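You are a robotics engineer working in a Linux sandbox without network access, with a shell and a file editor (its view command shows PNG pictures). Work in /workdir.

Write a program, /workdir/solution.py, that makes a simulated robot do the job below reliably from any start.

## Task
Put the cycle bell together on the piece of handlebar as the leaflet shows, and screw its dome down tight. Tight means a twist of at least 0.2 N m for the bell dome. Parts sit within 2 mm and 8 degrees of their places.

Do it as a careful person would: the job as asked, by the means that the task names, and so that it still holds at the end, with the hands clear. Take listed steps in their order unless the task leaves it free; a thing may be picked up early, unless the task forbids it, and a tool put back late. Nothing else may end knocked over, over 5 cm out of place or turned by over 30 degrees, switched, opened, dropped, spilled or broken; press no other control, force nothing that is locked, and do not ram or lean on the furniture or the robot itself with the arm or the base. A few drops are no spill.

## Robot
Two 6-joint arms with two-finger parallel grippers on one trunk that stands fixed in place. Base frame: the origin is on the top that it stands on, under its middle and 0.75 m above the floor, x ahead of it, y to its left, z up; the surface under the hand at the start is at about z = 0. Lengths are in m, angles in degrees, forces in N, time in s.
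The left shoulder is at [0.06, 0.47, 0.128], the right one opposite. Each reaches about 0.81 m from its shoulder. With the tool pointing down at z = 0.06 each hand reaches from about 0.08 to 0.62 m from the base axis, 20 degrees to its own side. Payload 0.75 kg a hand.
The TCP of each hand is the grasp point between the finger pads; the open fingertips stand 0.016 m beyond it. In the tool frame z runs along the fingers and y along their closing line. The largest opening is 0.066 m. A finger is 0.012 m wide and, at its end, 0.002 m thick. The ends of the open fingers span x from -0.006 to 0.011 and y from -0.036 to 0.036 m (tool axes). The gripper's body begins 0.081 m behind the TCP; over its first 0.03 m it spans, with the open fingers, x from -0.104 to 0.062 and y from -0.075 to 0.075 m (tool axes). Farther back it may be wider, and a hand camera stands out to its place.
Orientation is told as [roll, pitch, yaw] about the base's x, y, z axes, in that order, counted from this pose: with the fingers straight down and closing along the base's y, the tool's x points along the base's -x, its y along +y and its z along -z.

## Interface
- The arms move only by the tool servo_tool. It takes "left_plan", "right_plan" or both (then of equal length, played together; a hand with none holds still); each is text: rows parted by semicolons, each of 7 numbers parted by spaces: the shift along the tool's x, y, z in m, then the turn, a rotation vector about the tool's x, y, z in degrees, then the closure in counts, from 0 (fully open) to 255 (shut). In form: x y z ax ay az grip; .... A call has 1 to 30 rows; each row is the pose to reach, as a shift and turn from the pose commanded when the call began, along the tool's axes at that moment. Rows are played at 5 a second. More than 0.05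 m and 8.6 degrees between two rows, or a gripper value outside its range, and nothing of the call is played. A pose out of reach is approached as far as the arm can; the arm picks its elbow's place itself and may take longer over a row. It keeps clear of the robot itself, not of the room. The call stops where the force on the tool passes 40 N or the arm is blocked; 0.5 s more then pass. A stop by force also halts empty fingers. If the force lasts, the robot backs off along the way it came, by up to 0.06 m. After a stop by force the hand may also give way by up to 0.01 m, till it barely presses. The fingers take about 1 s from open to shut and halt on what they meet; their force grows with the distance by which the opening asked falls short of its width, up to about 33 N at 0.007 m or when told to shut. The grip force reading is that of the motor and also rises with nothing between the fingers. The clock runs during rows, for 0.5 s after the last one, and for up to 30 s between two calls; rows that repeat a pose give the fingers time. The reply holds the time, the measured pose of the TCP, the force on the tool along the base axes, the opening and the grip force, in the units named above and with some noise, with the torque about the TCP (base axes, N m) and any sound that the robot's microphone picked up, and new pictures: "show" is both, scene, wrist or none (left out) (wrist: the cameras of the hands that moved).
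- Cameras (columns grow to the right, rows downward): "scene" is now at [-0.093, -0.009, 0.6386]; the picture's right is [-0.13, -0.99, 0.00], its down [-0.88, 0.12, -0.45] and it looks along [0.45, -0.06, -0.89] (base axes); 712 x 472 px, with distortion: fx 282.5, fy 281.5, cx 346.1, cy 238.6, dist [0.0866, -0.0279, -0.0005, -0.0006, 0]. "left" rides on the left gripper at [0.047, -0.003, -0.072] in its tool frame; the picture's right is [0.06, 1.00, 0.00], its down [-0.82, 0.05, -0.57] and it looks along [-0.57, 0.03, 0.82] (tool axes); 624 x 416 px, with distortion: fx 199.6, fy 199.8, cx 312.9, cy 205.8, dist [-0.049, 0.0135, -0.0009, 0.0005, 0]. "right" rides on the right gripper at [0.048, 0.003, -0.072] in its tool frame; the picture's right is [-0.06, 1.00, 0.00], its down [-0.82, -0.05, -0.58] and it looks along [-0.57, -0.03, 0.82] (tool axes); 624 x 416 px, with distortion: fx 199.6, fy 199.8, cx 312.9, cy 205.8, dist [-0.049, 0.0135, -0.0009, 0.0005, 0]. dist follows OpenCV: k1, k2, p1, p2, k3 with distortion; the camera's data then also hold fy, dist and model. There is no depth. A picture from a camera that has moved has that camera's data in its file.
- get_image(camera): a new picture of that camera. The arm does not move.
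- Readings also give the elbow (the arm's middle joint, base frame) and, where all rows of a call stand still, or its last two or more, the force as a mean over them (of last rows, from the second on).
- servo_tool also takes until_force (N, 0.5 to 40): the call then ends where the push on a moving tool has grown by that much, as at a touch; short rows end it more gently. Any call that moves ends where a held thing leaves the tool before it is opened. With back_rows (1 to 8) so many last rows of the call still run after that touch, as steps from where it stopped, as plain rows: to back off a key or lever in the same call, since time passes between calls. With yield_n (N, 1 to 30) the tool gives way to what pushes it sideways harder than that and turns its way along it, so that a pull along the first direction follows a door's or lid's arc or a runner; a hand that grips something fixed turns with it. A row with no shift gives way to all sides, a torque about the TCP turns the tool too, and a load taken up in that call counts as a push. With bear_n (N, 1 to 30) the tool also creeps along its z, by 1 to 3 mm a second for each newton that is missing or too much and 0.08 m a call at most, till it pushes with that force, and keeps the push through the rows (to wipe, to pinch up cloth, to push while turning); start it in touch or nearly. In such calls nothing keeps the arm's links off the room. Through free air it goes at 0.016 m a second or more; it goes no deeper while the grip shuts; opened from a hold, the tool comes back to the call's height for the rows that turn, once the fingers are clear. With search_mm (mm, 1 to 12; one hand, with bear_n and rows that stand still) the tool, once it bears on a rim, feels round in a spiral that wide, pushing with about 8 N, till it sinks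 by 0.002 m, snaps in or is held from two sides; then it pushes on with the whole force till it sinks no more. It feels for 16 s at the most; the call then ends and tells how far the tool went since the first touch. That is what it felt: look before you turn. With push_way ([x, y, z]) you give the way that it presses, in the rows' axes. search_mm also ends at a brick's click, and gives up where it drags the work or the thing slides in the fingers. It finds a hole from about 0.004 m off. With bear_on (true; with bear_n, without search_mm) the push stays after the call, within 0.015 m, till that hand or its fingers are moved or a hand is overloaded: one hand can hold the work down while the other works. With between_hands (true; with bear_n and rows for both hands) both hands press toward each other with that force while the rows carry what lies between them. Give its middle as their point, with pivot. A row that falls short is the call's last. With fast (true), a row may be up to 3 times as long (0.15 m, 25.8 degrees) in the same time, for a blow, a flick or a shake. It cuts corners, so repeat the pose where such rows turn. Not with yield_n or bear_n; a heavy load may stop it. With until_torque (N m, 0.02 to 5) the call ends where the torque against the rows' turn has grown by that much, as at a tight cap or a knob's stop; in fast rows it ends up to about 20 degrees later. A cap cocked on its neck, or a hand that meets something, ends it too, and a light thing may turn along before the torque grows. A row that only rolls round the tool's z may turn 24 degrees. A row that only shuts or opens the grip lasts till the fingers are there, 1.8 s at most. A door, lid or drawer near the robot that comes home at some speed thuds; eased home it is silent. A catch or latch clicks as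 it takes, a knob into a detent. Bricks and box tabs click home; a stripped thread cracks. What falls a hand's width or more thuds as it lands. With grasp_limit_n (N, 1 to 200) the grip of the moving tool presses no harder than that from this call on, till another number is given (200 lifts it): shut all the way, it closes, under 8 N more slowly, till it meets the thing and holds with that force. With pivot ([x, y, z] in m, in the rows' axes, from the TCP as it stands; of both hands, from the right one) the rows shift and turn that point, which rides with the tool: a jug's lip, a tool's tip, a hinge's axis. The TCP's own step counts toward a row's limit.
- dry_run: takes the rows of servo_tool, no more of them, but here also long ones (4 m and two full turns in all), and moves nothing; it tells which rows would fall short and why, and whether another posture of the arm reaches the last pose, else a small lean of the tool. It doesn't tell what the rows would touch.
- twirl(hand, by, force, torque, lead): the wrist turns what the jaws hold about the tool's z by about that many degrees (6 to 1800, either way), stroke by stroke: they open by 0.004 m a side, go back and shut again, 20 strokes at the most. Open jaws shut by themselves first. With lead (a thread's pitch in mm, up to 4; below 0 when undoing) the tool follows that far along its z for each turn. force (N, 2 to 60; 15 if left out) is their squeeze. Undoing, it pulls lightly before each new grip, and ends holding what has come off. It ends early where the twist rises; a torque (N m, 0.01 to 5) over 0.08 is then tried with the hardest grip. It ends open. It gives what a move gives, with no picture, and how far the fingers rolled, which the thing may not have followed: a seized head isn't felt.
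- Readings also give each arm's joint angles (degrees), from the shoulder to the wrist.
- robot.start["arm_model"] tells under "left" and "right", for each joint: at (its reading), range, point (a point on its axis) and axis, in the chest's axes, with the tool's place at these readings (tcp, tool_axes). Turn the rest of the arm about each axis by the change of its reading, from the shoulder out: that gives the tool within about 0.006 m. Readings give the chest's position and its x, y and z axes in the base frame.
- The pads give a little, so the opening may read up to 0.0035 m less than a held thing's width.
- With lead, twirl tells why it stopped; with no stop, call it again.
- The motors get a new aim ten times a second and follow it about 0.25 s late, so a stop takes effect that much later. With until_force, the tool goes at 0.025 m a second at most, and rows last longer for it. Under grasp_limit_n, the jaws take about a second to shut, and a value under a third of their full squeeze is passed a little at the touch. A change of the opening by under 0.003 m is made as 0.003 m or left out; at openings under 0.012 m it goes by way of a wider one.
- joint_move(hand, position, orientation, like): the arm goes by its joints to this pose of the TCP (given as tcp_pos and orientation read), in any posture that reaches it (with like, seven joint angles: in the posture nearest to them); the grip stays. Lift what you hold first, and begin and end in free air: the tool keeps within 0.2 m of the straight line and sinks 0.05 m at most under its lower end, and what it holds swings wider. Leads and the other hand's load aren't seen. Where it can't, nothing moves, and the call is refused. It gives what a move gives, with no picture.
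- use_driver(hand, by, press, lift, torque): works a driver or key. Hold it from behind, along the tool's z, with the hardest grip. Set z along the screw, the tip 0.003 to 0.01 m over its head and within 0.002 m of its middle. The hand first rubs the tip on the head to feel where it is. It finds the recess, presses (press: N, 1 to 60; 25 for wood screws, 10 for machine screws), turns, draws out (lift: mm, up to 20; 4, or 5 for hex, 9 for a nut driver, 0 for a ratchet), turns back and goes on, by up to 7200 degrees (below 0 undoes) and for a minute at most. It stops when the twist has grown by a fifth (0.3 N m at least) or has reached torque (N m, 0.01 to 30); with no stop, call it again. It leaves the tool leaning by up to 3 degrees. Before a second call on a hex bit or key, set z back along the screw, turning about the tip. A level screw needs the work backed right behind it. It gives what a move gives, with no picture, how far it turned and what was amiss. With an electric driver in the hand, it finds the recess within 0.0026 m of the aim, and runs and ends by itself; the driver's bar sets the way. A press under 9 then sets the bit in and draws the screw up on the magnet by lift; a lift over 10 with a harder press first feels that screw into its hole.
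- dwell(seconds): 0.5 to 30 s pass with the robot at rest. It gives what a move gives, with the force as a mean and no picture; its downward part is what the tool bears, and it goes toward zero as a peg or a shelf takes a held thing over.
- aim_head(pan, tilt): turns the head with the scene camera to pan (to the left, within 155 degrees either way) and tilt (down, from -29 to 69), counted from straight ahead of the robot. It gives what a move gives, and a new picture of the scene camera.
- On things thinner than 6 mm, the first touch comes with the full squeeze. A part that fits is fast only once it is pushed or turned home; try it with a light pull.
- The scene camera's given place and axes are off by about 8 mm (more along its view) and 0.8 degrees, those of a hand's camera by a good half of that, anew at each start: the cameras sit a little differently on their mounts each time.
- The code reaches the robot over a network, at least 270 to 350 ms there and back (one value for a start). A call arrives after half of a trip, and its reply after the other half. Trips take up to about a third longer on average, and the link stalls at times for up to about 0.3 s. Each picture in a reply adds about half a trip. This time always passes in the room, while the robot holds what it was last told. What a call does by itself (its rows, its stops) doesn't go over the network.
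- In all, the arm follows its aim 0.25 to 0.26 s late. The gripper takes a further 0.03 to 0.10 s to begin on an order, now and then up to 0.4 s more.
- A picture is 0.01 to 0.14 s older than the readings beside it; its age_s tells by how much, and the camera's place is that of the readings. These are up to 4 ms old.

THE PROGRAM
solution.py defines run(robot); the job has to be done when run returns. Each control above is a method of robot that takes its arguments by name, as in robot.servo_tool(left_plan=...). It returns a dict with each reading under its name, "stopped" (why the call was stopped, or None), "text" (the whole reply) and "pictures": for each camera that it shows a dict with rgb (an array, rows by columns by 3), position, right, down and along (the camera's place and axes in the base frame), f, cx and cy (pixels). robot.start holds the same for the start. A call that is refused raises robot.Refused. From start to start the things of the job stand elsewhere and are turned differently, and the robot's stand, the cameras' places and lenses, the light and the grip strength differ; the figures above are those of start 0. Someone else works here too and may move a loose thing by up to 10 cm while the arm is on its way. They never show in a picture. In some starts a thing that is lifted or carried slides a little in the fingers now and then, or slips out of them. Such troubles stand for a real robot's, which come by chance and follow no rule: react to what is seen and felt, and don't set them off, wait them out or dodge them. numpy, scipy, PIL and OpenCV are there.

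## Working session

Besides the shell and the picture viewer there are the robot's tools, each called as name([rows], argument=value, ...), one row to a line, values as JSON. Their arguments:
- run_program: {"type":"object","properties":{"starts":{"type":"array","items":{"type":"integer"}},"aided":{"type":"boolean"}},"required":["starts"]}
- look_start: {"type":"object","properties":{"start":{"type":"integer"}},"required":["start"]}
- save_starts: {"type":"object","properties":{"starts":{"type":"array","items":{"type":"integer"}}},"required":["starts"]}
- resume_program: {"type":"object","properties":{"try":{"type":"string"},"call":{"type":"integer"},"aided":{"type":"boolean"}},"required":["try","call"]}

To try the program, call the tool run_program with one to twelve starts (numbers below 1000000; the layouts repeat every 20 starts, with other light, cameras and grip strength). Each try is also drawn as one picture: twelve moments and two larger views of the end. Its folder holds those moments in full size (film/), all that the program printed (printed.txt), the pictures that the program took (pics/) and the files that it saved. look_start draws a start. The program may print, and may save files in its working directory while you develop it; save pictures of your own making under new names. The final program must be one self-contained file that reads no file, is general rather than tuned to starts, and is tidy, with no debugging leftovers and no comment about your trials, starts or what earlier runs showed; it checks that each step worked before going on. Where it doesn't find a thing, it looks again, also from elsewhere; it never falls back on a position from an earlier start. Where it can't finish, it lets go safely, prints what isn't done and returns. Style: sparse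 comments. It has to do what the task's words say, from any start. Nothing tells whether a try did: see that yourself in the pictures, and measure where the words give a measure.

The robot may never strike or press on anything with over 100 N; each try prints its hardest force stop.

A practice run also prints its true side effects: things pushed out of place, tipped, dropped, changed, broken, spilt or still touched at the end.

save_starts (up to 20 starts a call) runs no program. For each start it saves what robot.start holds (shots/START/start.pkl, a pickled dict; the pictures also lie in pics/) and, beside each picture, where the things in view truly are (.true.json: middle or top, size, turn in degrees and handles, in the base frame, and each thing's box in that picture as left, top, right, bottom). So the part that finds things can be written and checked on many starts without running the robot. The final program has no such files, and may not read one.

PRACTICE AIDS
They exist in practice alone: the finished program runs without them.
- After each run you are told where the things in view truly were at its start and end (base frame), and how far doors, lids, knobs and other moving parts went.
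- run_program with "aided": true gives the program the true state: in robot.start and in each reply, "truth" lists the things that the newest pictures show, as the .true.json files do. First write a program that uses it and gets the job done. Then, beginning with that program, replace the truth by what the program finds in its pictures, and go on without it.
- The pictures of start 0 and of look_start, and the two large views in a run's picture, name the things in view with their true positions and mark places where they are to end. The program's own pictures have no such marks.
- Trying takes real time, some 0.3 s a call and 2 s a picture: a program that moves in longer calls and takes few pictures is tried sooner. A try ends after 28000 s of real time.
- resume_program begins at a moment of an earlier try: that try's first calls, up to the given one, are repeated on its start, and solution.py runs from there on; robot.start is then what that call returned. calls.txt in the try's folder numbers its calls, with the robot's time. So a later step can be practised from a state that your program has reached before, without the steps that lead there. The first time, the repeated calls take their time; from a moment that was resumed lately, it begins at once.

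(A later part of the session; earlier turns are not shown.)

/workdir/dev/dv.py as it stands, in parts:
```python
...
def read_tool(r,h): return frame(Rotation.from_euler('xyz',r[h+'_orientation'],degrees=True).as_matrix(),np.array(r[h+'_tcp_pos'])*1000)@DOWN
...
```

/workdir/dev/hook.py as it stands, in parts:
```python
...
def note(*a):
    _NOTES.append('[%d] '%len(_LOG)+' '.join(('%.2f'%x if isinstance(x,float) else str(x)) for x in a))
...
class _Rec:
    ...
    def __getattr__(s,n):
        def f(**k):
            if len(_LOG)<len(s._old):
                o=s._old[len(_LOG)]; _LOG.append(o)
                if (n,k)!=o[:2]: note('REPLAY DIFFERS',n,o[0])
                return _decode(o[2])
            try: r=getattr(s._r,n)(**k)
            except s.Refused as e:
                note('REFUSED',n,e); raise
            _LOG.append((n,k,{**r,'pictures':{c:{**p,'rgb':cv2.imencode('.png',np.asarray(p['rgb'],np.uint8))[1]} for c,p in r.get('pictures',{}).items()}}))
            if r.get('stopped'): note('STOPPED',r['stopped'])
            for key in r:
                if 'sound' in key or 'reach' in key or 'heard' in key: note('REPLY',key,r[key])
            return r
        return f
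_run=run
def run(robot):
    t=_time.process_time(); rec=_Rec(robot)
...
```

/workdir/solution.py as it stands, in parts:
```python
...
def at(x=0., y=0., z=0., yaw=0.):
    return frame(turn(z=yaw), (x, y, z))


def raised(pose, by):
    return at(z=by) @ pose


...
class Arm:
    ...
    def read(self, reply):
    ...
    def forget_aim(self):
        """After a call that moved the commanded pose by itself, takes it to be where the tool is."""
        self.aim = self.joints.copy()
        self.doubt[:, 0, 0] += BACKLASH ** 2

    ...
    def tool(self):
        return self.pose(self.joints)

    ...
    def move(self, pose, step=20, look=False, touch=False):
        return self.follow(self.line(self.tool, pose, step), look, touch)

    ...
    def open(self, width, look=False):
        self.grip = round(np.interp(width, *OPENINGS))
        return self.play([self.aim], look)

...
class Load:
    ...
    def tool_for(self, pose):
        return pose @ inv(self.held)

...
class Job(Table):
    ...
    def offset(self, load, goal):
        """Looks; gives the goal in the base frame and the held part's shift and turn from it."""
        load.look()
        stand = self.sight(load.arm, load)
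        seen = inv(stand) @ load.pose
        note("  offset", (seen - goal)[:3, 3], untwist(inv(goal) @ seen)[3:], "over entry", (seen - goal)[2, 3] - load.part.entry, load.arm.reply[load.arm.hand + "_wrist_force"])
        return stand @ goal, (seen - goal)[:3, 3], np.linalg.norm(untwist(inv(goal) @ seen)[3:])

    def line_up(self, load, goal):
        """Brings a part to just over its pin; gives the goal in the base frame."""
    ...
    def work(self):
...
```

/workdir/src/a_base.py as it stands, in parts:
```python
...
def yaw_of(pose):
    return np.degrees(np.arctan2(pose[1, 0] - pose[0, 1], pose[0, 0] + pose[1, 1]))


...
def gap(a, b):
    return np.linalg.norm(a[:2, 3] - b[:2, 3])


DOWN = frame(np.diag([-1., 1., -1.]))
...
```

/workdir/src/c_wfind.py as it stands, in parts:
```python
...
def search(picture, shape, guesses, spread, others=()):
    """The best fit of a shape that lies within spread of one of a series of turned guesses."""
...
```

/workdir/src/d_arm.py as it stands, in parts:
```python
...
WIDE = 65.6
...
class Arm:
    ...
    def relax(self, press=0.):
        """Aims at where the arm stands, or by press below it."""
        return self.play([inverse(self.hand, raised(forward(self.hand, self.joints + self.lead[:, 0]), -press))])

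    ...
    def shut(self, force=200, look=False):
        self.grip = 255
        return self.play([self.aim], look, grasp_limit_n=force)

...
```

```bash
cd /workdir && cat dev/exp6.py | head -120
```

```text
def truth_of(robot,name):
    for t in robot.start['truth']:
        if t['name']==name: return np.array(t['centre'])*1000,t['yaw']
def grasp_of(part,yaw,lean=0):
    return at(0,0,part.depth,yaw)@frame(turn(y=lean))@DOWN@frame(None,-TIP)
def sight(arm,learn=True,others=()):
    pic=arm.picture(); g=arm.stand
    if len(arm.sightings)<3:
        s,sc=pic.best_shift(STAND,g,30); g2=pic.slid(g,s,20)
        f=pic.fit(STAND,g,[15,15,10,4,4,4],(10,8,6,4,3,2,2),start=g2)
    else: f=pic.fit(STAND,g,[1,1,1,.3,.3,.3],(4,3,2,2),others)
    note('  sight',untwist(inv(g)@f.pose),f.quality,f.seen)
    if learn: arm.learn(pic,f)
    return f.pose
def travel(arm,T,h=125):
    a=arm.tool; up=lambda P:raised(P,max(0,h-P[2,3]))
    qa,qb=arm.solve(up(a)),arm.solve(up(T)); n=int(max(abs(qb-qa).max()/7,gap(a,T)/30))+1
    arm.follow([arm.solve(p) for p in between(a,up(a),20)]+list(np.linspace(qa,qb,n+1)[1:])+[arm.solve(p) for p in between(up(T),T,20)],look=True)
def locate(arm,part,W,R):
    pic=arm.picture(); s,sc=pic.best_shift(part.shape,W,R); 
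    f=pic.fit(part.shape,W,[R/2,R/2,1,.3,.3,8 if part.period else .01],(5,4,3,2,2),start=pic.slid(W,s,5))
    note('  locate',part.name,untwist(inv(W)@f.pose),'sc',sc,'q',f.quality,f.seen,'z',f.pose[2,3])
    return at(*f.pose[:3,3],yaw_of(f.pose))
def inhand(arm,part,held,sg=(1,1,.7,1.5,1.5,3)):
    W=arm.tool@held; sg=np.array(sg,float); sg[5]*=1 if part.period else .001
    f=arm.picture().fit(part.shape,W,sg,(4,3,2,2))
    note('  held',untwist(inv(W)@f.pose),f.quality,f.seen)
    return inv(arm.tool)@f.pose
def do(arm,part,W,pick_yaw,place_yaw,off=(0,0)):
    note('=====',part.name)
    G=grasp_of(part,pick_yaw)
    arm.open(min(WIDE,part.width+16))
    travel(arm,raised(W@G,45)); W=locate(arm,part,W,20)
    for h,step in ((20,10),(6,4),(0,1.5),(0,.5),(0,.5)):
        arm.move(raised(W@G,h),step,look=h>0)
        if h>0: W=locate(arm,part,W,4)
        e=untwist(inv(G)@inv(W)@arm.tool); note('  at',h,e)
        if h==0 and np.abs(e[:3]).max()<1: break
    held=inv(arm.tool)@W
    arm.open(0); note('  width',arm.width,arm.reply[arm.hand+'_finger_force'])
    held[1,3]=0
    arm.move(raised(arm.tool,30),10,look=True); held=inhand(arm,part,held); note('  width',arm.width,'tip in part',apply(inv(held),TIP))
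    goal=part.goal if part.period else part.goal@at(yaw=place_yaw-pick_yaw)
    if part.period==180 and place_yaw!=pick_yaw: goal=goal@at(yaw=180)
    goal=at(*off)@goal
    travel(arm,raised(arm.stand@goal@inv(held),part.entry+(18 if part is STRIKER else 25)),135)
    for h,step in ((8,3),(4,.7),(3,.4),(3,.3),(3,.3),(3,.3),(3,.3)):
        held=inhand(arm,part,held,(.5,.5,.3,.5,.5,1)); S=sight(arm,False,[(part.shape,arm.tool@held)])
        e=untwist(inv(S@goal)@arm.tool@held); e[:3]=(inv(S)@arm.tool@held-goal)[:3,3]; note('  over',e,'above pin',e[2]-part.entry)
        if h==3 and np.hypot(*e[:2])<.5 and e[2]-part.entry<5: break
        arm.move(raised(S@goal@inv(held),part.entry+h),step,look=True)
    def state(tag):
        hh=inhand(arm,part,held,(.5,.5,.5,1.5,1.5,3)); S=sight(arm,False,[(part.shape,arm.tool@held)]); e=untwist(inv(S@goal)@arm.tool@hh); e[:3]=(inv(S)@arm.tool@hh-goal)[:3,3]
        note(' ',tag,e,'F',arm.reply[arm.hand+'_wrist_force']); return e
    lead=arm.lead.copy()
    arm.move(raised(S@goal@inv(held),part.entry-5),.6,look=True); state('entered')
    if part is DOME:
        arm.lead=lead
        screw(arm,S)
        arm.forget_aim(); arm.grip=0
    else:
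        arm.move(raised(S@goal@inv(held),-2),2,look=True); state('down')
        arm.lead=lead
        arm.open(part.width+5,look=True); note('  width',arm.width)
    arm.move(raised(arm.tool,40),4,look=True)
    S=sight(arm,False); f=arm.picture().fit(part.shape,S@goal,[1,1,3,2,2,8 if part.period else .01],(6,4,3,2,2)); note('  RESULT',(inv(S)@f.pose)[:3,3],untwist(inv(S@goal)@f.pose)[3:],f.quality)
def run(robot):
    arm=Arm(robot,'right'); o=Arm(robot,'left'); o.move(at(280,380,250)@DOWN,40)
    arm.calibrate_mount(); st=(275,30); arm.stand=at(*st)
    for yaw,z in ((0,130),(70,110),(-60,110),(0,110)):
        arm.move(at(st[0],st[1],z,yaw)@DOWN,35,look=True); sight(arm)
    def W(n):
        c,y=truth_of(robot,n); return at(c[0],c[1],0,y)
    do(arm,LEVER,W('red thumb lever')@at(0,5,0,84.4),0,0)
    do(arm,GEAR,at(*W('cream gear wheel')[:2,3]),90,90)
    do(arm,BRIDGE,W('blue gear bridge'),90,90)
    do(arm,STRIKER,W('bell striker'),0,0)
    do(arm,DOME,at(*W('bell dome')[:2,3]),90,0)
    note(arm.lead.T)

RESUME=('009_start18',99)
def screw(arm,S):
    def st(tag):
        r=arm.reply
        d=[(t['centre'],t['foot_top_z'],t['yaw'],t['tilt']) for t in r.get('truth',[]) if 'dome' in t['name']]
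        T=inv(S)@arm.tool
        note(tag,r['t'],'tip',apply(T,[0,0,15.7]),'tilt',tilt_of(T@DOWN),'q6',arm.joints[5],'F',r['right_wrist_force'],'T',r['right_wrist_torque'][2],arm.width,r['right_finger_force'],d)
    def roll(to,step,bias=0,**k):
        base=arm.joints+arm.lead[:,0]; base=inverse(arm.hand,raised(forward(arm.hand,base),-bias))
        n=int(abs(to-arm.joints[5])/step)+1
        P0=forward(arm.hand,arm.aim)
        qs=[np.r_[base[:5],a] for a in np.linspace(arm.joints[5],to,n+1)]
        arm.play(qs[:1],hold=0)
        for i in range(1,n+1,int(170/step)):
            part=qs[i:i+int(170/step)]
            plan=';'.join('0 0 0 0 0 %.3f %d'%(q[5]-arm.aim[5],arm.grip) for q in part)
            r=arm.read(arm.robot.servo_tool(right_plan=plan,show='wrist' if arm.grip else 'none',**k))
            if r['stopped']: arm.forget_aim(); return False
            arm.aim=part[-1]; st('  rolled')
        return True
    st('start')
    arm.play([arm.joints+arm.lead[:,0]]); st('relaxed')
    arm.open(WIDE); st('open')
    for s in range(8):
        roll(-150,20)
        for k in range(3):
            T=inv(S)@arm.tool; want=S@at(0,0,61.5,yaw_of(T@DOWN))@DOWN@at(z=-15.7)
            e=want[:3,3]-arm.tool[:3,3]
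            if np.hypot(*e[:2])<1 and abs(e[2])<1.5: break
            arm.move(want,.7); st('  align')
        arm.play([arm.joints+arm.lead[:,0]],hold=0)
        arm.grip=255; arm.play([arm.aim],grasp_limit_n=15); st('shut')
        if not roll(150,10,8,until_torque=.2):
            st('stopped')
            for k in range(14):
                r=arm.read(arm.robot.servo_tool(right_plan='0 0 0 0 0 .5 255;0 0 0 0 0 .5 255',show='wrist' if k%4==0 else 'none')); st('more')
            arm.forget_aim(); arm.open(WIDE); break
        arm.play([arm.joints+arm.lead[:,0]],hold=0)
        arm.open(WIDE); st('open')
```

```bash
cd /workdir && python3 - <<'E'
p='dev/hook.py'; s=open(p).read()
s=s.replace('''            try: r=getattr(s._r,n)(**k)
''','''            if 'experiment' in globals() and s._old and not _JOB[1:]:
                _JOB.append(1); raise _Switch()
            try: r=getattr(s._r,n)(**k)
''')
s=s.replace('''_run=run
''','''class _Switch(BaseException): pass
_JOB=[]
def _run(robot):
    _JOB.append(Job(robot))
    try: _JOB[0].work()
    except _Switch: experiment(_JOB[0])
''')
open(p,'w').write(s)
E
cat > dev/build.sh <<'E'
#!/bin/bash
# build.sh [RUNDIR N [EXPERIMENT.py]]
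cd /workdir
if [ -n "$3" ]; then sed '/^# DEV/,$d' runs/$1/solution.py | grep -v '^RESUME=' > solution.py; cat $3 >> solution.py; else cat src/*.py > solution.py; fi
[ -n "$1" ] && echo "RESUME=('$1',$2)" >> solution.py
cat dev/hook.py >> solution.py; python3 -m py_compile solution.py
E
cat > dev/e_search.py <<'E'

def experiment(J):
    load=J.load; arm=load.arm; part=load.part; goal=part.goal
    def st(tag):
        r=arm.reply; t=[(t['centre'],t['yaw'],t['tilt']) for t in r.get('truth',[]) if part.name.split()[-1] in t['name'] and 'rest' not in t['name']]
        note(tag,r['t'],t,r['stopped'],r['text'][:400] if tag=='search' else '')
    for off in ((1.5,0),(0,-2),(-2,1.5),(0,0)):
        J.line_up(load,at(*off)@goal); st('hover')
        target,shift,_=J.offset(load,goal)
        arm.move(load.tool_for(raised(at(*off)@target,part.entry+.5)),.6,look=True,touch=True); J.offset(load,goal); st('near')
        down=arm.tool[:3,:3].T@[0,0,-1]
        arm.read(arm.robot.servo_tool(**{arm.hand+'_plan':';'.join(['0 0 0 0 0 0 255']*3)},bear_n=3,search_mm=4,push_way=[float(v) for v in down],show='wrist'))
        arm.forget_aim(); st('search')
        _,shift,_=J.offset(load,goal)
        arm.move(raised(arm.tool,part.entry+6-shift[2]),1.5,look=True,touch=True)
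E
dev/build.sh 018_start149 30 dev/e_search.py
```

```text
(no output)
```

resume_program(try="018_start149", call=30, aided=true)

```text
start 149: the program ran to its end; ended at 169 s after 27 calls; force stops 0; side effects: bell lever is still touched; picture: runs/019_start149/film.png
truly, at the start (base frame, m): red thumb lever middle [0.452, 0.127, 0.008], turned 49.0 degrees; cream gear wheel middle [0.464, -0.07, 0.005], turned -43.0 degrees; blue gear bridge middle [0.338, -0.165, 0.003], turned -62.0 degrees; bell striker middle [0.276, 0.014, 0.011], turned -61.0 degrees; bell dome middle [0.216, -0.076, 0.015], turned 40.0 degrees; striker rest middle [0.335, -0.23, 0.01], turned -90.0 degrees; bell leaflet middle [0.639, -0.02, 0.133], turned -90.0 degrees
truly, at the end (base frame, m): red thumb lever middle [0.351, -0.023, 0.062], turned -90.0 degrees; cream gear wheel middle [0.464, -0.07, 0.005], turned -43.0 degrees; blue gear bridge middle [0.338, -0.165, 0.003], turned -62.0 degrees; bell striker middle [0.276, 0.014, 0.011], turned -61.0 degrees; bell dome middle [0.216, -0.076, 0.015], turned 40.0 degrees; striker rest middle [0.335, -0.23, 0.01], turned -90.0 degrees; bell leaflet middle [0.639, -0.02, 0.133], turned -90.0 degrees
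CRASH ing handling of the above exception, another exception occurred:

Traceback (most recent call last):
  File "solution.py", line 1750, in run
    try: _run(rec)
         ~~~~^^^^^
  File "solution.py", line 1747, in _run
    except _Switch: experiment(_JOB[0])
                    ~~~~~~~~~~^^^^^^^^^
  File "solution.py", line 1701, in experiment
    J.line_up(load,at(*off)@goal); st('hover')
    ~~~~~~~~~^^^^^^^^^^^^^^^^^^^^
  File "solution.py", line 1472, in line_up
    raise Trouble("the %s sits badly in the fingers" % part.name)
<run_path>.Trouble: the thumb lever sits badly in the fingers

calls 57 pics 47 t 168.6 cpu 15
```

```bash
cd /workdir && awk -F'[][]' '$2>=30' runs/019_start149/notes.txt | grep -v "sight" | cut -c1-600 | head -80
```

```text
[30]    held [ 0.44 -0.33  0.92  0.18 -1.49  2.29] 0.72 loose [ 0.16 -0.32  1.62  0.13 -3.69  2.33] 0.72
[30]   offset [ 0.55  0.31 20.22] [-0.07  0.07  0.09] over entry 3.22 [2.3, -5.5, 0.1]
[30]    held [ 0.44 -0.33  0.92  0.18 -1.49  2.29] 0.72 loose [ 0.16 -0.32  1.62  0.13 -3.69  2.33] 0.72
[30]   offset [-0.95  0.31 20.22] [-0.07  0.07  0.09] over entry 3.22 [2.3, -5.5, 0.1]
[31]    held [ 0.45 -0.3   0.91  0.2  -1.48  2.17] 0.75 loose [ 0.22 -0.28  1.53  0.33 -3.56  2.17] 0.76
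[31]   offset [-0.05  1.29 22.16] [-0.1  -0.07  0.22] over entry 5.16 [-4.2, 7.0, -0.2]
[32]    held [ 0.41 -0.34  0.9   0.15 -1.59  2.32] 0.73 loose [ 0.19 -0.33  1.57  0.07 -3.84  2.38] 0.73
[32]   offset [-0.27  0.64 21.41] [ 0.18 -0.14 -0.15] over entry 4.41 [-1.9, 3.6, 0.3]
[33]    held [ 0.42 -0.34  0.78  0.12 -1.67  2.26] 0.72 loose [ 0.21 -0.32  1.44  0.12 -3.35  2.29] 0.74
[33]   offset [ 0.23 -0.8  20.53] [ 0.04 -0.21  0.17] over entry 3.53 [-3.6, 6.6, -1.2]
[34]    held [ 0.41 -0.33  0.83  0.15 -1.69  2.26] 0.73 loose [ 0.18 -0.31  1.52  0.15 -3.68  2.27] 0.72
[34]   offset [ 0.95 -1.09 20.74] [-0.33  0.02  0.23] over entry 3.74 [2.4, -5.7, -0.4]
[35]    held [ 0.43 -0.33  0.89  0.17 -1.55  2.21] 0.72 loose [ 0.18 -0.31  1.53  0.2  -3.75  2.25] 0.72
[35]   offset [ 0.46  0.42 18.75] [-0.08  0.12  0.02] over entry 1.75 [4.7, -8.1, 2.1]
[35] hover 107.10 [([0.354, -0.023, 0.071], -90.0, 3)] None 
[35]    held [ 0.43 -0.33  0.89  0.17 -1.55  2.21] 0.72 loose [ 0.18 -0.31  1.53  0.2  -3.75  2.25] 0.72
[35]   offset [ 1.96  0.42 18.75] [-0.08  0.12  0.02] over entry 1.75 [4.7, -8.1, 2.1]
[36]    held [ 0.42 -0.31  0.82  0.18 -1.62  2.24] 0.73 loose [ 0.3  -0.32  1.47  0.1  -4.19  2.32] 0.74
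[36]   offset [ 1.59  0.39 18.8 ] [ 0.01 -0.33 -0.12] over entry 1.80 [2.1, -1.4, 8.1]
[36] near 109.20 [([0.353, -0.023, 0.071], -90.0, 3)] None 
[37] STOPPED stopped in row 3 (left hand): it sank and bears again, or is held from two sides; the commanded pose is now the measured one
[37] search 116.50 [([0.351, -0.023, 0.054], -90.0, 2)] stopped in row 3 (left hand): it sank and bears again, or is held from two sides; the commanded pose is now the measured one t: 116.5
left_joint angles: [59.8, 41.6, 0.0, 57.5, -4.9, 72.7, 38.1]
[37]    held [ 0.26 -0.18  0.44  0.32  0.33  2.23] 0.58 loose [ 0.37 -0.22  1.3   0.9  -0.86  2.22] 0.59
[37]   offset [-0.89  0.23  1.33] [-0.62  0.62 -0.45] over entry -15.67 [0.6, -0.7, 1.7]
[38]    held [ 0.28 -0.28  0.77  0.18  0.48  2.46] 0.72 loose [ 0.14 -0.28  1.23  0.23  0.17  2.49] 0.75
[38]   offset [-1.03  2.85 22.52] [-0.26  0.69 -0.75] over entry 5.52 [0.4, 0.1, -2.8]
[39]    held [ 0.29 -0.29  0.77  0.21  0.56  2.41] 0.74 loose [ 0.12 -0.27  1.21  0.37  1.03  2.4 ] 0.76
[39]   offset [-1.6   0.58 25.14] [-0.35  0.02  0.15] over entry 8.14 [-4.2, 7.5, -0.2]
[40]    held [ 0.31 -0.26  0.79  0.26  0.24  2.33] 0.76 loose [ 0.09 -0.24  1.25  0.49  0.8   2.3 ] 0.77
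[40]   offset [ 0.66 -1.63 25.  ] [-0.3  -0.65 -0.09] over entry 8.00 [-4.4, 6.7, -1.4]
[41]    held [ 0.34 -0.29  0.81  0.27  0.55  2.33] 0.76 loose [ 0.21 -0.3   1.26  0.43  0.16  2.35] 0.77
[41]   offset [-0.01 -0.41 24.11] [0.12 0.17 0.01] over entry 7.11 [1.7, -2.1, 2.0]
[42]    held [ 0.32 -0.29  0.83  0.27  0.28  2.35] 0.75 loose [ 0.17 -0.29  1.33  0.42 -0.17  2.36] 0.76
[42]   offset [ 1.28 -0.26 24.4 ] [-0.13 -0.09 -0.02] over entry 7.40 [3.9, -6.7, 0.2]
[43]    held [ 0.3  -0.29  0.85  0.23  0.35  2.35] 0.77 loose [ 0.12 -0.28  1.4   0.32 -0.    2.36] 0.78
[43]   offset [ 0.65  0.94 21.21] [ 0.13  0.04 -0.06] over entry 4.21 [3.8, -7.4, 1.1]
[44]    held [ 0.35 -0.3   0.85  0.23  0.25  2.36] 0.77 loose [ 0.18 -0.29  1.34  0.33  0.15  2.37] 0.76
[44]   offset [ 0.55 -0.58 19.93] [-0.2  -0.4   0.23] over entry 2.93 [1.4, -3.9, 1.2]
[45]    held [ 0.31 -0.28  0.86  0.24  0.33  2.34] 0.76 loose [ 0.15 -0.27  1.39  0.34 -0.24  2.35] 0.76
[45]   offset [ 1.75  0.44 20.41] [0.12 0.2  0.32] over entry 3.41 [-4.5, 7.5, -1.0]
[46]    held [ 0.34 -0.32  0.83  0.2   0.21  2.39] 0.76 loose [ 0.18 -0.32  1.29  0.24 -0.23  2.42] 0.76
[46]   offset [ 1.22  0.71 18.47] [ 0.16 -0.44 -0.34] over entry 1.47 [5.3, -8.4, 0.9]
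[47] hover 140.70 [([0.351, -0.025, 0.072], -90.0, 1)] None 
[47]    held [ 0.34 -0.29  0.83  0.21  0.36  2.39] 0.75 loose [ 0.13 -0.3   1.31  0.33  0.76  2.42] 0.75
[47]   offset [-0.54 -1.3  19.04] [0.15 0.06 0.04] over entry 2.04 [-4.4, 7.4, -1.3]
[48]    held [ 0.34 -0.27  0.69  0.08  0.51  2.46] 0.73 loose [ 0.19 -0.25  1.2   0.26  2.28  2.41] 0.76
[48]   offset [-0.09 -1.95 18.35] [ 0.05 -0.01 -0.05] over entry 1.35 [1.1, -2.4, 8.1]
[48] near 142.70 [([0.352, -0.025, 0.071], -90.0, 1)] None 
[49] STOPPED stopped in row 3 (left hand): it sank and bears again, or is held from two sides; the commanded pose is now the measured one
[49] search 148.10 [([0.351, -0.029, 0.065], -89.0, 15)] stopped in row 3 (left hand): it sank and bears again, or is held from two sides; the commanded pose is now the measured one t: 148.1
left_joint angles: [60.3, 41.3, 0.0, 56.0, -5.7, 73.5, 39.0]
[49]    held [ 0.33 -0.41  0.65  0.16 -0.66  0.73] 0.44 loose [  0.01  -0.35   1.34   0.42 -12.75   0.99] 0.77
[49]    SLID
[49]   offset [ 1.29 -5.92 13.03] [ -5.58 -12.84   1.32] over entry -3.97 [2.1, -3.8, 2.3]
[50]    held [-0.02  0.04  0.04  0.05 -0.41  0.15] 0.74 loose [-0.02  0.05  0.11  0.13 -0.76  0.14] 0.75
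[50]   offset [ 3.74 -7.92 24.3 ] [ -5.62 -13.17   1.42] over entry 7.30 [-1.0, 0.4, -3.6]
[51]    held [-0.05  0.08  0.17 -0.   -0.56  0.08] 0.78 loose [-0.11  0.1   0.37 -0.06 -1.23  0.07] 0.77
[51]   offset [ 1.13 -0.03 24.18] [ 0.12 -0.23 -0.16] over entry 7.18 [-5.0, 7.0, -1.6]
[52]    held [-0.06  0.08  0.19  0.07 -0.36  0.19] 0.75 loose [-0.1   0.1   0.35  0.15 -0.88  0.17] 0.75
[52]   offset [ 1.63 -1.79 33.8 ] [-0.78 -0.17  0.03] over entry 16.80 [-2.8, 3.5, -0.8]
[53]    held [-0.06  0.04  0.21 -0.01 -0.62 -0.05] 0.78 loose [-0.13  0.05  0.41 -0.06 -1.1  -0.05] 0.76
[53]   offset [-0.78  1.83 17.71] [0.16 0.03 0.24] over entry 0.71 [5.6, -9.9, 4.2]
[54]    held [-0.05  0.03  0.17 -0.02 -0.7   0.08] 0.76 loose [-0.1   0.04  0.36 -0.08 -1.26  0.07] 0.76
[54]   offset [-0.79  1.3  17.75] [ 0.41 -0.02 -0.12] over entry 0.75 [-4.8, 7.7, 1.9]
[55]    held [-0.04  0.03  0.18 -0.   -0.72  0.08] 0.76 loose [-0.1   0.04  0.38 -0.06 -1.33  0.1 ] 0.76
[55]   offset [-0.64  0.48 17.75] [-0.01  0.23 -0.07] over entry 0.75 [-5.4, 8.5, 0.7]
[56]    held [-0.05  0.09  0.18  0.05 -0.53  0.11] 0.74 loose [-0.08  0.11  0.36  0.06 -1.17  0.1 ] 0.73
[56]   offset [ 0.15 -0.75 18.1 ] [ 0.24  0.55 -0.05] over entry 1.10 [-3.6, 5.3, -1.0]
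[57]    held [-0.12  0.04 -0.15  0.18 -1.38  0.51] 0.66 loose [ 0.02  0.09  0.03  0.43 -3.27  0.45] 0.69
[57]   offset [ 1.48 -0.89  8.78] [ 0.01 -0.9  -0.38] over entry -8.22 [8.9, -14.3, -1.1]
```

```bash
cd /workdir && cat > dev/stats.py <<'E'
import sys,re,glob,numpy as np,collections
np.set_printoptions(precision=2,suppress=True,linewidth=200)
D=collections.defaultdict(list); looks=collections.defaultdict(list)
for f in sorted(sum([glob.glob(f'/workdir/runs/{a}*/notes.txt') for a in sys.argv[1:]],[])):
    part=None; seq=[]
    def flush():
        if seq and part:
            ins=[s for s in seq if s[3]<-3]
            if ins: D[part].append((f.split('/')[-2],ins[0],seq[seq.index(ins[0])-1],len(seq)))
    for l in open(f):
        m=re.search(r'===== (?:assemble|mount) (.*)',l)
        if m: flush(); part=m.group(1).strip(); seq=[]
        m=re.search(r'offset \[([^]]*)\] \[([^]]*)\] over entry (\S+)',l)
        if m: seq.append([*map(float,m.group(1).split()),float(m.group(3))])
    flush()
for p,v in D.items():
    a=np.array([x[1] for x in v]); b=np.array([x[2] for x in v])
    print(p,len(v),'inside mean',a[:,:2].mean(0),'sd',a[:,:2].std(0),'|.|',np.sort(np.hypot(a[:,0],a[:,1]))[::-1][:12],'looks',np.mean([x[3] for x in v]).round(1))
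E
python3 dev/stats.py 014 017 018
```

```text
thumb lever 4 inside mean [-0.6  -0.08] sd [0.71 0.11] |.| [1.49 0.85 0.57 0.49] looks 5.5
gear wheel 4 inside mean [-0.03  0.26] sd [0.2  0.41] |.| [0.71 0.68 0.3  0.23] looks 8.5
gear bridge 4 inside mean [-0.03 -0.07] sd [0.39 0.11] |.| [0.59 0.53 0.21 0.12] looks 8.5
striker 4 inside mean [-0.43 -0.04] sd [0.15 0.48] |.| [0.91 0.73 0.53 0.32] looks 5.5
dome 4 inside mean [-0.1   0.06] sd [0.3  0.63] |.| [1.02 0.62 0.57 0.5 ] looks 7.8
```

```bash
cd /workdir && cat > dev/e_tight.py <<'E'

def experiment(J):
    arm=min(J.arms,key=lambda a:gap(a.tool,J.stand))
    def st(tag):
        r=arm.reply; t=[(t['centre'][2],t['yaw'],t['tilt']) for t in r.get('truth',[]) if 'dome' in t['name']]
        note(tag,r['t'],t,'aim %.2f q6 %.2f'%(arm.aim[5],arm.joints[5]),'yaw %.2f'%yaw_of(arm.tool@DOWN),r[arm.hand+'_wrist_torque'],r[arm.hand+'_wrist_force'],arm.width,r[arm.hand+'_finger_force'],r['stopped'],[l for l in r['text'].split('\n') if 'sound' in l or 'heard' in l])
    st('begin'); arm.shut(look=True); st('shut')
    for k in range(34):
        arm.read(arm.robot.servo_tool(**{arm.hand+'_plan':'0 0 0 0 0 .6 255;0 0 0 0 0 1.2 255;0 0 0 0 0 1.2 255;0 0 0 0 0 1.2 255'},show='wrist')); arm.aim[5]+=1.2; st('more')
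    arm.relax(); st('relaxed'); arm.open(WIDE,look=True); st('open')
    arm.shut(look=True)
    for k in range(14):
        arm.read(arm.robot.servo_tool(**{arm.hand+'_plan':'0 0 0 0 0 -.6 255;0 0 0 0 0 -1.2 255;0 0 0 0 0 -1.2 255;0 0 0 0 0 -1.2 255'},show='wrist')); arm.aim[5]-=1.2; st('back')
E
dev/build.sh 018_start149 281 dev/e_tight.py; sed -n 278,284p runs/018_start149/calls.txt | cut -c1-150
```

```text
278 757.2 s servo_tool
279 758.5 s servo_tool
280 762.7 s servo_tool
281 764.4 s servo_tool
282 765.6 s servo_tool
283 767.1 s servo_tool
284 768.5 s servo_tool
```

resume_program(try="018_start149", call=281, aided=true)

```text
start 149: the program ran to its end; ended at 897 s after 52 calls; force stops 0; side effects: none; picture: runs/020_start149/film.png
truly, at the start (base frame, m): red thumb lever middle [0.452, 0.127, 0.008], turned 49.0 degrees; cream gear wheel middle [0.464, -0.07, 0.005], turned -43.0 degrees; blue gear bridge middle [0.338, -0.165, 0.003], turned -62.0 degrees; bell striker middle [0.276, 0.014, 0.011], turned -61.0 degrees; bell dome middle [0.216, -0.076, 0.015], turned 40.0 degrees; striker rest middle [0.335, -0.23, 0.01], turned -90.0 degrees; bell leaflet middle [0.639, -0.02, 0.133], turned -90.0 degrees
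truly, at the end (base frame, m): red thumb lever middle [0.351, -0.024, 0.054], turned -79.0 degrees; cream gear wheel middle [0.375, -0.035, 0.051], turned -12.0 degrees; blue gear bridge middle [0.366, -0.028, 0.06], turned -34.0 degrees; bell dome middle [0.375, -0.02, 0.068], turned 32.0 degrees; striker rest middle [0.335, -0.23, 0.01], turned -90.0 degrees; scrap tray middle [0.37, 0.52, 0.013], turned -90.0 degrees; bell leaflet middle [0.639, -0.02, 0.133], turned -90.0 degrees; new seal middle [0.28, 0.6, 0.007], turned -90.0 degrees; cracked seal middle [0.465, 0.59, 0.007], turned -90.0 degrees
Trouble: the thumb lever does not go onto its pin.
Trouble: the thumb lever is not where it was seen.
calls 333 pics 201 t 897.1 cpu 77
```

```bash
cd /workdir && awk -F'[][]' '$2>=281' runs/020_start149/notes.txt | grep -v "sight" | cut -c1-200 | head -80
```

```text
[281]   stroke 1090.11 58.50 16.30 tip [ 0.23  0.23 58.33] -0.28
[281] begin 764.40 [(0.068, 29.0, 0)] aim 41.73 q6 41.73 yaw 13.64 [-0.12, 0.07, -0.28] [3.6, 5.5, 4.7] 58.50 16.30 stopped in row 4 (right hand): the torque grew by the amount asked; the commanded po
[282] shut 799.20 [(0.068, 32.0, 0)] aim 41.73 q6 36.73 yaw 18.85 [0.05, 0.0, -0.18] [-5.7, -7.2, -1.3] 56.60 31.60 None []
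[283] more 801.10 [(0.068, 32.0, 0)] aim 42.93 q6 36.73 yaw 18.85 [0.24, 0.06, 0.04] [-5.7, -7.3, -0.8] 56.60 32.10 None []
[284] more 803.00 [(0.068, 32.0, 0)] aim 44.13 q6 36.87 yaw 18.75 [0.17, -0.06, 0.3] [-7.8, -10.4, 0.8] 56.60 32.10 None []
[285] more 804.80 [(0.068, 32.0, 0)] aim 45.33 q6 38.17 yaw 17.45 [0.01, -0.02, 0.33] [-8.9, -10.4, -0.2] 56.30 31.60 None []
[286] more 806.60 [(0.068, 32.0, 0)] aim 46.53 q6 39.07 yaw 16.55 [0.01, -0.03, 0.35] [-8.6, -10.1, 1.1] 56.00 30.90 None []
[287] more 808.50 [(0.068, 32.0, 0)] aim 47.73 q6 40.07 yaw 15.55 [0.09, 0.07, 0.44] [-4.7, -6.7, 3.1] 56.00 30.60 None []
[288] more 810.40 [(0.068, 32.0, 0)] aim 48.93 q6 41.03 yaw 14.66 [0.06, 0.12, 0.49] [-7.0, -9.6, 2.8] 55.70 29.60 None []
[289] more 812.30 [(0.068, 32.0, 0)] aim 50.13 q6 42.19 yaw 13.56 [-0.02, 0.22, 0.51] [-4.3, -3.7, 6.0] 55.70 29.50 None []
[290] more 814.10 [(0.068, 32.0, 0)] aim 51.33 q6 43.47 yaw 12.36 [0.01, 0.25, 0.54] [-4.4, -2.6, 5.4] 55.70 29.30 None []
[291] more 816.00 [(0.068, 32.0, 0)] aim 52.53 q6 44.29 yaw 11.56 [0.02, -0.04, 0.63] [-9.9, -11.0, -0.1] 55.70 29.40 None []
[292] more 817.90 [(0.068, 32.0, 0)] aim 53.73 q6 45.10 yaw 10.76 [0.09, 0.06, 0.69] [-9.3, -11.2, 0.1] 55.70 29.10 None []
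[293] more 819.80 [(0.068, 32.0, 0)] aim 54.93 q6 46.55 yaw 9.36 [0.11, 0.06, 0.71] [-10.9, -14.6, -0.5] 55.70 29.50 None []
[294] more 821.70 [(0.068, 32.0, 0)] aim 56.13 q6 47.41 yaw 8.56 [0.08, 0.06, 0.73] [-10.8, -14.2, -0.5] 55.70 29.40 None []
[295] more 823.80 [(0.068, 32.0, 0)] aim 57.33 q6 49.35 yaw 6.67 [-0.14, 0.13, 0.54] [-7.8, -9.1, 3.3] 55.20 28.00 None []
[296] more 826.20 [(0.068, 32.0, 0)] aim 58.53 q6 52.75 yaw 3.27 [0.0, 0.0, 0.01] [-14.7, -13.2, -0.2] 53.50 30.10 None []
[297] more 828.10 [(0.068, 32.0, 0)] aim 59.73 q6 53.73 yaw 2.37 [-0.04, 0.1, 0.12] [-10.0, -8.9, 4.3] 53.20 29.00 None []
[298] more 830.00 [(0.068, 32.0, 0)] aim 60.93 q6 54.55 yaw 1.57 [-0.02, 0.1, 0.15] [-13.5, -12.7, 0.4] 52.90 28.40 None []
[299] more 831.80 [(0.068, 32.0, 0)] aim 62.13 q6 55.77 yaw 0.47 [0.0, 0.13, 0.15] [-13.5, -13.5, 1.1] 52.40 27.00 None []
[300] more 833.70 [(0.068, 32.0, 0)] aim 63.33 q6 57.00 yaw -0.73 [-0.36, 0.2, 0.18] [-7.9, -4.3, 8.5] 52.10 32.10 None []
[301] more 835.50 [(0.068, 32.0, 0)] aim 64.53 q6 57.85 yaw -1.54 [-0.01, 0.05, 0.25] [-12.5, -11.4, 1.8] 51.80 30.90 None []
[302] more 837.40 [(0.068, 32.0, 0)] aim 65.73 q6 59.11 yaw -2.73 [-0.05, 0.16, 0.25] [-11.7, -10.9, 4.3] 51.50 29.60 None []
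[303] more 839.20 [(0.068, 32.0, 0)] aim 66.93 q6 60.03 yaw -3.63 [-0.01, 0.02, 0.32] [-15.3, -14.5, -0.1] 51.20 29.10 None []
[304] more 841.10 [(0.068, 32.0, 0)] aim 68.13 q6 60.59 yaw -4.13 [0.01, 0.04, 0.41] [-13.9, -12.9, 0.4] 51.00 29.00 None []
[305] more 842.90 [(0.068, 32.0, 0)] aim 69.33 q6 62.35 yaw -5.83 [-0.07, 0.06, 0.31] [-16.9, -13.7, -0.1] 50.40 27.20 None []
[306] more 845.30 [(0.068, 32.0, 0)] aim 70.53 q6 65.68 yaw -9.14 [-0.16, 0.03, -0.29] [-14.4, -7.0, 4.1] 47.30 27.40 None []
[307] more 847.70 [(0.068, 32.0, 0)] aim 71.73 q6 66.70 yaw -9.61 [-0.16, 0.04, -0.16] [-21.5, -12.2, 10.0] 33.60 30.80 None []
[308] more 849.60 [(0.068, 32.0, 0)] aim 72.93 q6 66.69 yaw -9.61 [-0.01, 0.11, -0.01] [-22.2, -14.5, 3.7] 33.30 32.30 None []
[309] STOPPED stopped in row 1 (right hand): the held thing left the tool; the commanded pose is now the measured one
[309] more 851.10 [(0.068, 32.0, 0)] aim 74.13 q6 67.60 yaw -9.75 [-0.13, 0.05, -0.02] [2.5, 5.2, 2.5] 0.00 25.60 stopped in row 1 (right hand): the held thing left the tool; the commanded pose is now
[310] more 853.00 [(0.068, 32.0, 0)] aim 75.33 q6 68.61 yaw -10.74 [-0.08, 0.02, 0.0] [1.3, 3.7, 1.5] 0.00 24.90 None []
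[311] more 854.80 [(0.068, 32.0, 0)] aim 76.53 q6 69.80 yaw -11.94 [-0.13, 0.11, 0.04] [1.8, 2.0, 0.6] 0.00 25.60 None []
[312] more 856.60 [(0.068, 32.0, 0)] aim 77.73 q6 70.92 yaw -13.04 [-0.01, 0.01, 0.01] [-0.4, 1.1, 0.2] 0.00 25.10 None []
[313] more 858.50 [(0.068, 32.0, 0)] aim 78.93 q6 72.11 yaw -14.24 [-0.11, 0.07, 0.0] [1.2, 2.8, 1.1] 0.00 24.90 None []
[314] more 860.40 [(0.068, 32.0, 0)] aim 80.13 q6 73.42 yaw -15.54 [0.03, -0.02, -0.03] [-1.0, -1.7, -0.4] 0.00 25.30 None []
[315] more 862.20 [(0.068, 32.0, 0)] aim 81.33 q6 74.59 yaw -16.74 [-0.08, 0.08, 0.01] [1.3, 2.9, 0.5] 0.00 25.00 None []
[316] more 864.10 [(0.068, 32.0, 0)] aim 82.53 q6 75.72 yaw -17.85 [-0.11, 0.08, -0.02] [2.2, 4.3, 1.0] 0.00 25.10 None []
[317] relaxed 865.80 [(0.068, 32.0, 0)] aim 75.88 q6 69.27 yaw -9.26 [0.11, -0.13, 0.01] [4.8, 7.2, -0.8] 0.00 25.20 None []
[318] open 868.80 [(0.068, 32.0, 0)] aim 75.88 q6 69.30 yaw -9.36 [0.07, -0.11, -0.03] [-1.0, -1.0, -1.7] 66.10 0.10 None []
[320] back 872.90 [(0.068, 32.0, 0)] aim 74.68 q6 68.58 yaw -8.35 [-0.08, 0.08, -0.01] [4.7, 8.2, 0.2] 0.00 25.00 None []
[321] back 874.70 [(0.068, 32.0, 0)] aim 73.48 q6 67.35 yaw -7.06 [-0.01, 0.01, -0.01] [4.2, 6.7, 0.5] 0.00 24.90 None []
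[322] back 876.60 [(0.068, 32.0, 0)] aim 72.28 q6 66.03 yaw -5.76 [0.05, 0.01, -0.04] [1.0, 1.4, -2.0] 0.00 24.60 None []
[323] back 878.50 [(0.068, 32.0, 0)] aim 71.08 q6 64.58 yaw -4.27 [0.1, -0.02, 0.0] [0.7, 0.6, -1.3] 0.00 24.20 None []
[324] back 880.30 [(0.068, 32.0, 0)] aim 69.88 q6 63.37 yaw -3.07 [-0.08, 0.05, 0.0] [3.3, 5.9, -0.5] 0.00 24.40 None []
[325] back 882.20 [(0.068, 32.0, 0)] aim 68.68 q6 62.49 yaw -2.18 [-0.01, 0.05, -0.01] [1.5, 2.7, -0.5] 0.00 25.10 None []
[326] back 884.00 [(0.068, 32.0, 0)] aim 67.48 q6 61.21 yaw -0.89 [-0.01, 0.04, 0.04] [0.5, 0.4, -0.7] 0.00 25.00 None []
[327] back 885.90 [(0.068, 32.0, 0)] aim 66.28 q6 59.83 yaw 0.50 [-0.05, 0.09, 0.0] [2.4, 5.2, 0.1] 0.00 24.20 None []
[328] back 887.80 [(0.068, 32.0, 0)] aim 65.08 q6 58.77 yaw 1.48 [-0.08, -0.01, 0.03] [2.4, 4.8, -0.2] 0.00 24.70 None []
[329] back 889.60 [(0.068, 32.0, 0)] aim 63.88 q6 57.49 yaw 2.78 [-0.1, 0.04, -0.01] [3.4, 6.6, 1.0] 0.00 25.00 None []
[330] back 891.40 [(0.068, 32.0, 0)] aim 62.68 q6 56.04 yaw 4.17 [-0.09, 0.02, -0.01] [4.9, 7.0, 0.0] 0.00 25.10 None []
[331] back 893.40 [(0.068, 32.0, 0)] aim 61.48 q6 55.43 yaw 4.78 [0.05, 0.01, 0.01] [0.9, 0.0, -1.8] 0.00 24.40 None []
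[332] back 895.20 [(0.068, 32.0, 0)] aim 60.28 q6 53.95 yaw 6.25 [-0.05, 0.13, -0.01] [4.1, 6.2, 0.2] 0.00 24.30 None []
[333] back 897.10 [(0.068, 32.0, 0)] aim 59.08 q6 53.05 yaw 7.15 [0.08, -0.04, -0.01] [0.7, -0.1, -0.5] 0.00 24.70 None []
```

```bash
cd /workdir && cat > /tmp/g.py <<'E'
exec(open('/workdir/dev/dv.py').read())
for run,a,b in (('018_start149',279,299),('018_start143',195,214),('018_start147',222,238)):
  s,l=load(run); h='right' if 'right_plan' in l[a][1] else 'left'
  for i in range(a,b):
    r=l[i][2]
    t=[(t['centre'][2],t['yaw']) for t in r.get('truth',[]) if 'dome' in t['name']]
    print(i+1,r['t'],t,'yaw %.1f'%yaw_of(read_tool(r,h)@DOWN),r[h+'_wrist_torque'],r[h+'_wrist_force'],r[h+'_width'],r[h+'_finger_force'],(r['stopped'] or '')[:20], l[i][1].get(h+'_plan','')[-28:])
  print()
E
OMP_NUM_THREADS=1 python3 /tmp/g.py | cut -c1-200
```

```text
280 762.7 [(0.068, 46.0)] yaw 35.6 [0.14, -0.03, 0.05] [-3.6, -3.7, -0.6] 0.0585 16.7  00 255;0 0 0 0 0 170.000 255
281 764.4 [(0.068, 29.0)] yaw 13.3 [-0.12, 0.07, -0.28] [3.6, 5.5, 4.7] 0.0585 16.3 stopped in row 4 (ri 96 255;0 0 0 0 0 129.779 255
282 765.6 [(0.068, 29.0)] yaw 13.5 [0.15, -0.01, -0.27] [-0.5, -0.2, -0.4] 0.0582 31.9  000 0.0000 0.0000 0.0000 255
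283 767.1 [(0.068, 29.0)] yaw 13.4 [0.13, 0.07, -0.04] [-0.4, 0.6, 0.9] 0.0582 32.0  .800 255;0 0 0 0 0 1.200 255
284 768.5 [(0.068, 29.0)] yaw 13.3 [0.33, 0.0, 0.25] [-4.2, -5.5, -1.1] 0.0582 31.9  .800 255;0 0 0 0 0 1.200 255
285 770.0 [(0.068, 29.0)] yaw 12.4 [-0.18, 0.11, 0.27] [4.9, 4.4, 6.5] 0.0582 32.0  .800 255;0 0 0 0 0 1.200 255
286 771.5 [(0.068, 27.0)] yaw 11.2 [-0.15, -0.09, 0.34] [0.8, 1.0, -0.6] 0.0582 32.4  .800 255;0 0 0 0 0 1.200 255
287 773.0 [(0.068, 26.0)] yaw 10.2 [-0.13, -0.08, 0.33] [0.7, 1.5, -0.4] 0.0582 32.3  .800 255;0 0 0 0 0 1.200 255
288 774.5 [(0.068, 25.0)] yaw 8.9 [0.22, 0.0, 0.35] [-0.8, -2.2, -0.2] 0.0582 31.7  .800 255;0 0 0 0 0 1.200 255
289 776.0 [(0.068, 24.0)] yaw 8.1 [-0.28, 0.03, 0.36] [1.5, 3.4, 6.4] 0.0582 31.8  .800 255;0 0 0 0 0 1.200 255
290 777.4 [(0.068, 23.0)] yaw 6.9 [-0.1, 0.0, 0.41] [4.0, 5.3, 2.5] 0.0582 31.6  .800 255;0 0 0 0 0 1.200 255
291 778.9 [(0.068, 23.0)] yaw 4.8 [0.02, 0.13, 0.16] [2.8, 4.7, 6.9] 0.0577 31.0  .800 255;0 0 0 0 0 1.200 255
292 780.5 [(0.068, 23.0)] yaw 3.9 [0.08, -0.03, 0.21] [-1.2, -0.5, 2.6] 0.0577 30.0  .800 255;0 0 0 0 0 1.200 255
293 782.0 [(0.068, 23.0)] yaw 2.5 [0.06, 0.0, 0.25] [0.5, 2.1, 2.5] 0.0574 29.3  .800 255;0 0 0 0 0 1.200 255
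294 783.6 [(0.068, 23.0)] yaw 1.4 [-0.02, -0.02, 0.22] [-0.4, -0.3, 0.9] 0.0574 28.9  .800 255;0 0 0 0 0 1.200 255
295 785.0 [(0.068, 23.0)] yaw 0.5 [-0.25, 0.04, 0.22] [1.8, 3.5, 2.1] 0.0571 28.4  .800 255;0 0 0 0 0 1.200 255
296 786.5 [(0.068, 23.0)] yaw -0.4 [0.04, 0.01, 0.34] [-1.7, -3.0, 0.1] 0.0571 28.2  .800 255;0 0 0 0 0 1.200 255
297 788.0 [(0.068, 23.0)] yaw -1.6 [-0.12, 0.1, 0.35] [2.9, 2.0, 3.2] 0.0571 28.2  .800 255;0 0 0 0 0 1.200 255
298 789.3 [(0.068, 23.0)] yaw -1.7 [-0.07, 0.01, -0.27] [6.4, 7.6, -1.9] 0.0571 28.5  3 -0.4399 0.0122 -3.0145 255
299 791.6 [(0.068, 23.0)] yaw -1.7 [-0.11, 0.04, 0.04] [3.3, 3.5, 0.8] 0.0661 0.1  00000 0.0000 0.0000 0.0000 0

196 521.9 [(0.068, -65.0)] yaw 84.8 [-0.08, 0.08, 0.02] [-0.1, 1.0, 0.1] 0.0582 15.5  6 0.0998 -0.0998 -0.0021 255
197 526.5 [(0.068, 124.0)] yaw -83.5 [-0.03, 0.05, -0.08] [-1.1, 1.4, -0.4] 0.0575 15.8 stopped in row 17 (l 00 255;0 0 0 0 0 170.000 255
198 527.7 [(0.068, 124.0)] yaw -83.5 [0.06, 0.08, -0.1] [-0.1, 1.6, 0.3] 0.0573 32.1  000 0.0000 0.0000 0.0000 255
199 529.0 [(0.068, 124.0)] yaw -83.6 [0.13, 0.05, 0.1] [2.0, -3.3, 3.4] 0.0573 32.0  .600 255;0 0 0 0 0 1.200 255
200 530.2 [(0.068, 123.0)] yaw -84.1 [0.15, -0.04, 0.3] [2.2, -3.8, 1.8] 0.0573 32.1  .600 255;0 0 0 0 0 1.200 255
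201 531.4 [(0.068, 122.0)] yaw -85.3 [-0.01, -0.14, 0.34] [-1.8, 3.4, 0.2] 0.0573 32.6  .600 255;0 0 0 0 0 1.200 255
202 532.6 [(0.068, 121.0)] yaw -86.6 [-0.08, -0.12, 0.33] [-1.7, 3.3, 1.1] 0.0573 32.0  .600 255;0 0 0 0 0 1.200 255
203 533.9 [(0.068, 120.0)] yaw -87.6 [0.18, 0.27, 0.34] [1.4, -4.7, 7.5] 0.0573 31.8  .600 255;0 0 0 0 0 1.200 255
204 535.2 [(0.068, 119.0)] yaw -88.8 [0.13, -0.03, 0.37] [1.7, -3.5, 1.7] 0.0573 31.8  .600 255;0 0 0 0 0 1.200 255
205 536.4 [(0.068, 118.0)] yaw -89.6 [0.18, 0.24, 0.34] [1.2, -4.9, 5.4] 0.0573 31.9  .600 255;0 0 0 0 0 1.200 255
206 537.6 [(0.068, 117.0)] yaw -90.6 [0.19, 0.48, 0.37] [-0.2, -0.3, 0.3] 0.0573 32.2  .600 255;0 0 0 0 0 1.200 255
207 538.9 [(0.068, 116.0)] yaw -91.6 [0.13, 0.5, 0.39] [0.5, -2.7, 1.3] 0.0573 31.6  .600 255;0 0 0 0 0 1.200 255
208 540.1 [(0.068, 114.0)] yaw -93.1 [0.16, 0.57, 0.37] [-1.5, 0.3, 1.5] 0.0573 31.5  .600 255;0 0 0 0 0 1.200 255
209 541.4 [(0.068, 114.0)] yaw -94.1 [0.19, 0.5, 0.4] [0.3, -1.7, 1.5] 0.0573 31.7  .600 255;0 0 0 0 0 1.200 255
210 542.8 [(0.068, 112.0)] yaw -95.2 [0.26, 0.47, 0.4] [2.2, -4.3, 6.1] 0.0573 31.8  .800 255;0 0 0 0 0 1.200 255
211 544.3 [(0.068, 111.0)] yaw -96.7 [0.05, -0.06, 0.48] [-0.9, 2.4, -0.2] 0.0573 31.6  .800 255;0 0 0 0 0 1.200 255
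212 545.7 [(0.068, 111.0)] yaw -96.7 [0.22, 0.31, 0.71] [1.7, -5.7, 6.3] 0.0573 31.7  .800 255;0 0 0 0 0 1.200 255
213 547.0 [(0.068, 111.0)] yaw -96.7 [0.19, 0.34, -0.1] [2.9, -5.4, 1.0] 0.0573 32.8   -0.1651 -0.7195 -3.6289 255
214 548.4 [(0.068, 111.0)] yaw -96.3 [0.06, 0.08, 0.03] [2.9, -5.6, 0.0] 0.0659 0.1  00000 0.0000 0.0000 0.0000 0

223 580.0 [(0.068, -137.0)] yaw -75.9 [0.0, -0.19, 0.06] [-4.2, 3.8, 0.6] 0.0583 17.0  00 255;0 0 0 0 0 170.000 255
224 582.9 [(0.068, 155.0)] yaw -151.6 [0.14, 0.1, -0.29] [3.6, -4.3, 6.2] 0.0574 15.5 stopped in row 9 (le 51 255;0 0 0 0 0 130.039 255
225 584.1 [(0.068, 155.0)] yaw -151.4 [0.18, 0.17, -0.37] [3.2, -4.1, 4.0] 0.0569 31.9  000 0.0000 0.0000 0.0000 255
226 585.5 [(0.068, 155.0)] yaw -151.4 [-0.11, -0.22, -0.03] [-2.9, 3.8, 0.3] 0.0569 31.4  .800 255;0 0 0 0 0 1.200 255
227 586.9 [(0.068, 155.0)] yaw -151.5 [-0.16, -0.18, 0.23] [-2.3, 3.2, -0.3] 0.0569 31.7  .800 255;0 0 0 0 0 1.200 255
228 588.3 [(0.068, 154.0)] yaw -152.1 [-0.22, -0.17, 0.33] [-2.0, 2.8, 0.3] 0.0569 32.5  .800 255;0 0 0 0 0 1.200 255
229 589.7 [(0.068, 153.0)] yaw -153.2 [-0.03, 0.09, 0.33] [-0.9, 0.7, -0.7] 0.0569 32.4  .800 255;0 0 0 0 0 1.200 255
230 591.1 [(0.068, 152.0)] yaw -154.6 [-0.3, -0.2, 0.37] [-4.0, 6.7, -0.4] 0.0569 31.8  .800 255;0 0 0 0 0 1.200 255
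231 592.5 [(0.068, 151.0)] yaw -155.5 [0.04, 0.06, 0.41] [0.2, -1.1, 0.9] 0.0569 32.3  .800 255;0 0 0 0 0 1.200 255
232 593.9 [(0.068, 150.0)] yaw -157.1 [0.02, -0.09, 0.37] [-0.5, 1.4, -0.1] 0.0569 32.4  .800 255;0 0 0 0 0 1.200 255
233 595.3 [(0.068, 149.0)] yaw -157.9 [0.13, 0.2, 0.36] [1.7, -2.7, 3.1] 0.0569 31.8  .800 255;0 0 0 0 0 1.200 255
234 596.7 [(0.068, 148.0)] yaw -159.3 [0.1, 0.09, 0.4] [-0.2, -0.8, 0.7] 0.0569 32.0  .800 255;0 0 0 0 0 1.200 255
235 598.1 [(0.068, 147.0)] yaw -160.4 [0.03, 0.12, 0.39] [1.7, -3.5, -0.1] 0.0569 32.2  .800 255;0 0 0 0 0 1.200 255
236 599.5 [(0.068, 146.0)] yaw -161.0 [-0.1, -0.13, 0.52] [-2.8, 2.4, 0.4] 0.0569 31.6  .800 255;0 0 0 0 0 1.200 255
237 600.8 [(0.068, 146.0)] yaw -160.9 [0.02, -0.11, -0.25] [2.2, -2.9, -0.4] 0.0569 32.0  1 -0.8376 0.0135 -3.9495 255
238 602.1 [(0.068, 146.0)] yaw -159.8 [-0.1, -0.12, -0.02] [1.0, -0.6, -0.9] 0.0661 0.0  00000 0.0000 0.0000 0.0000 0
```

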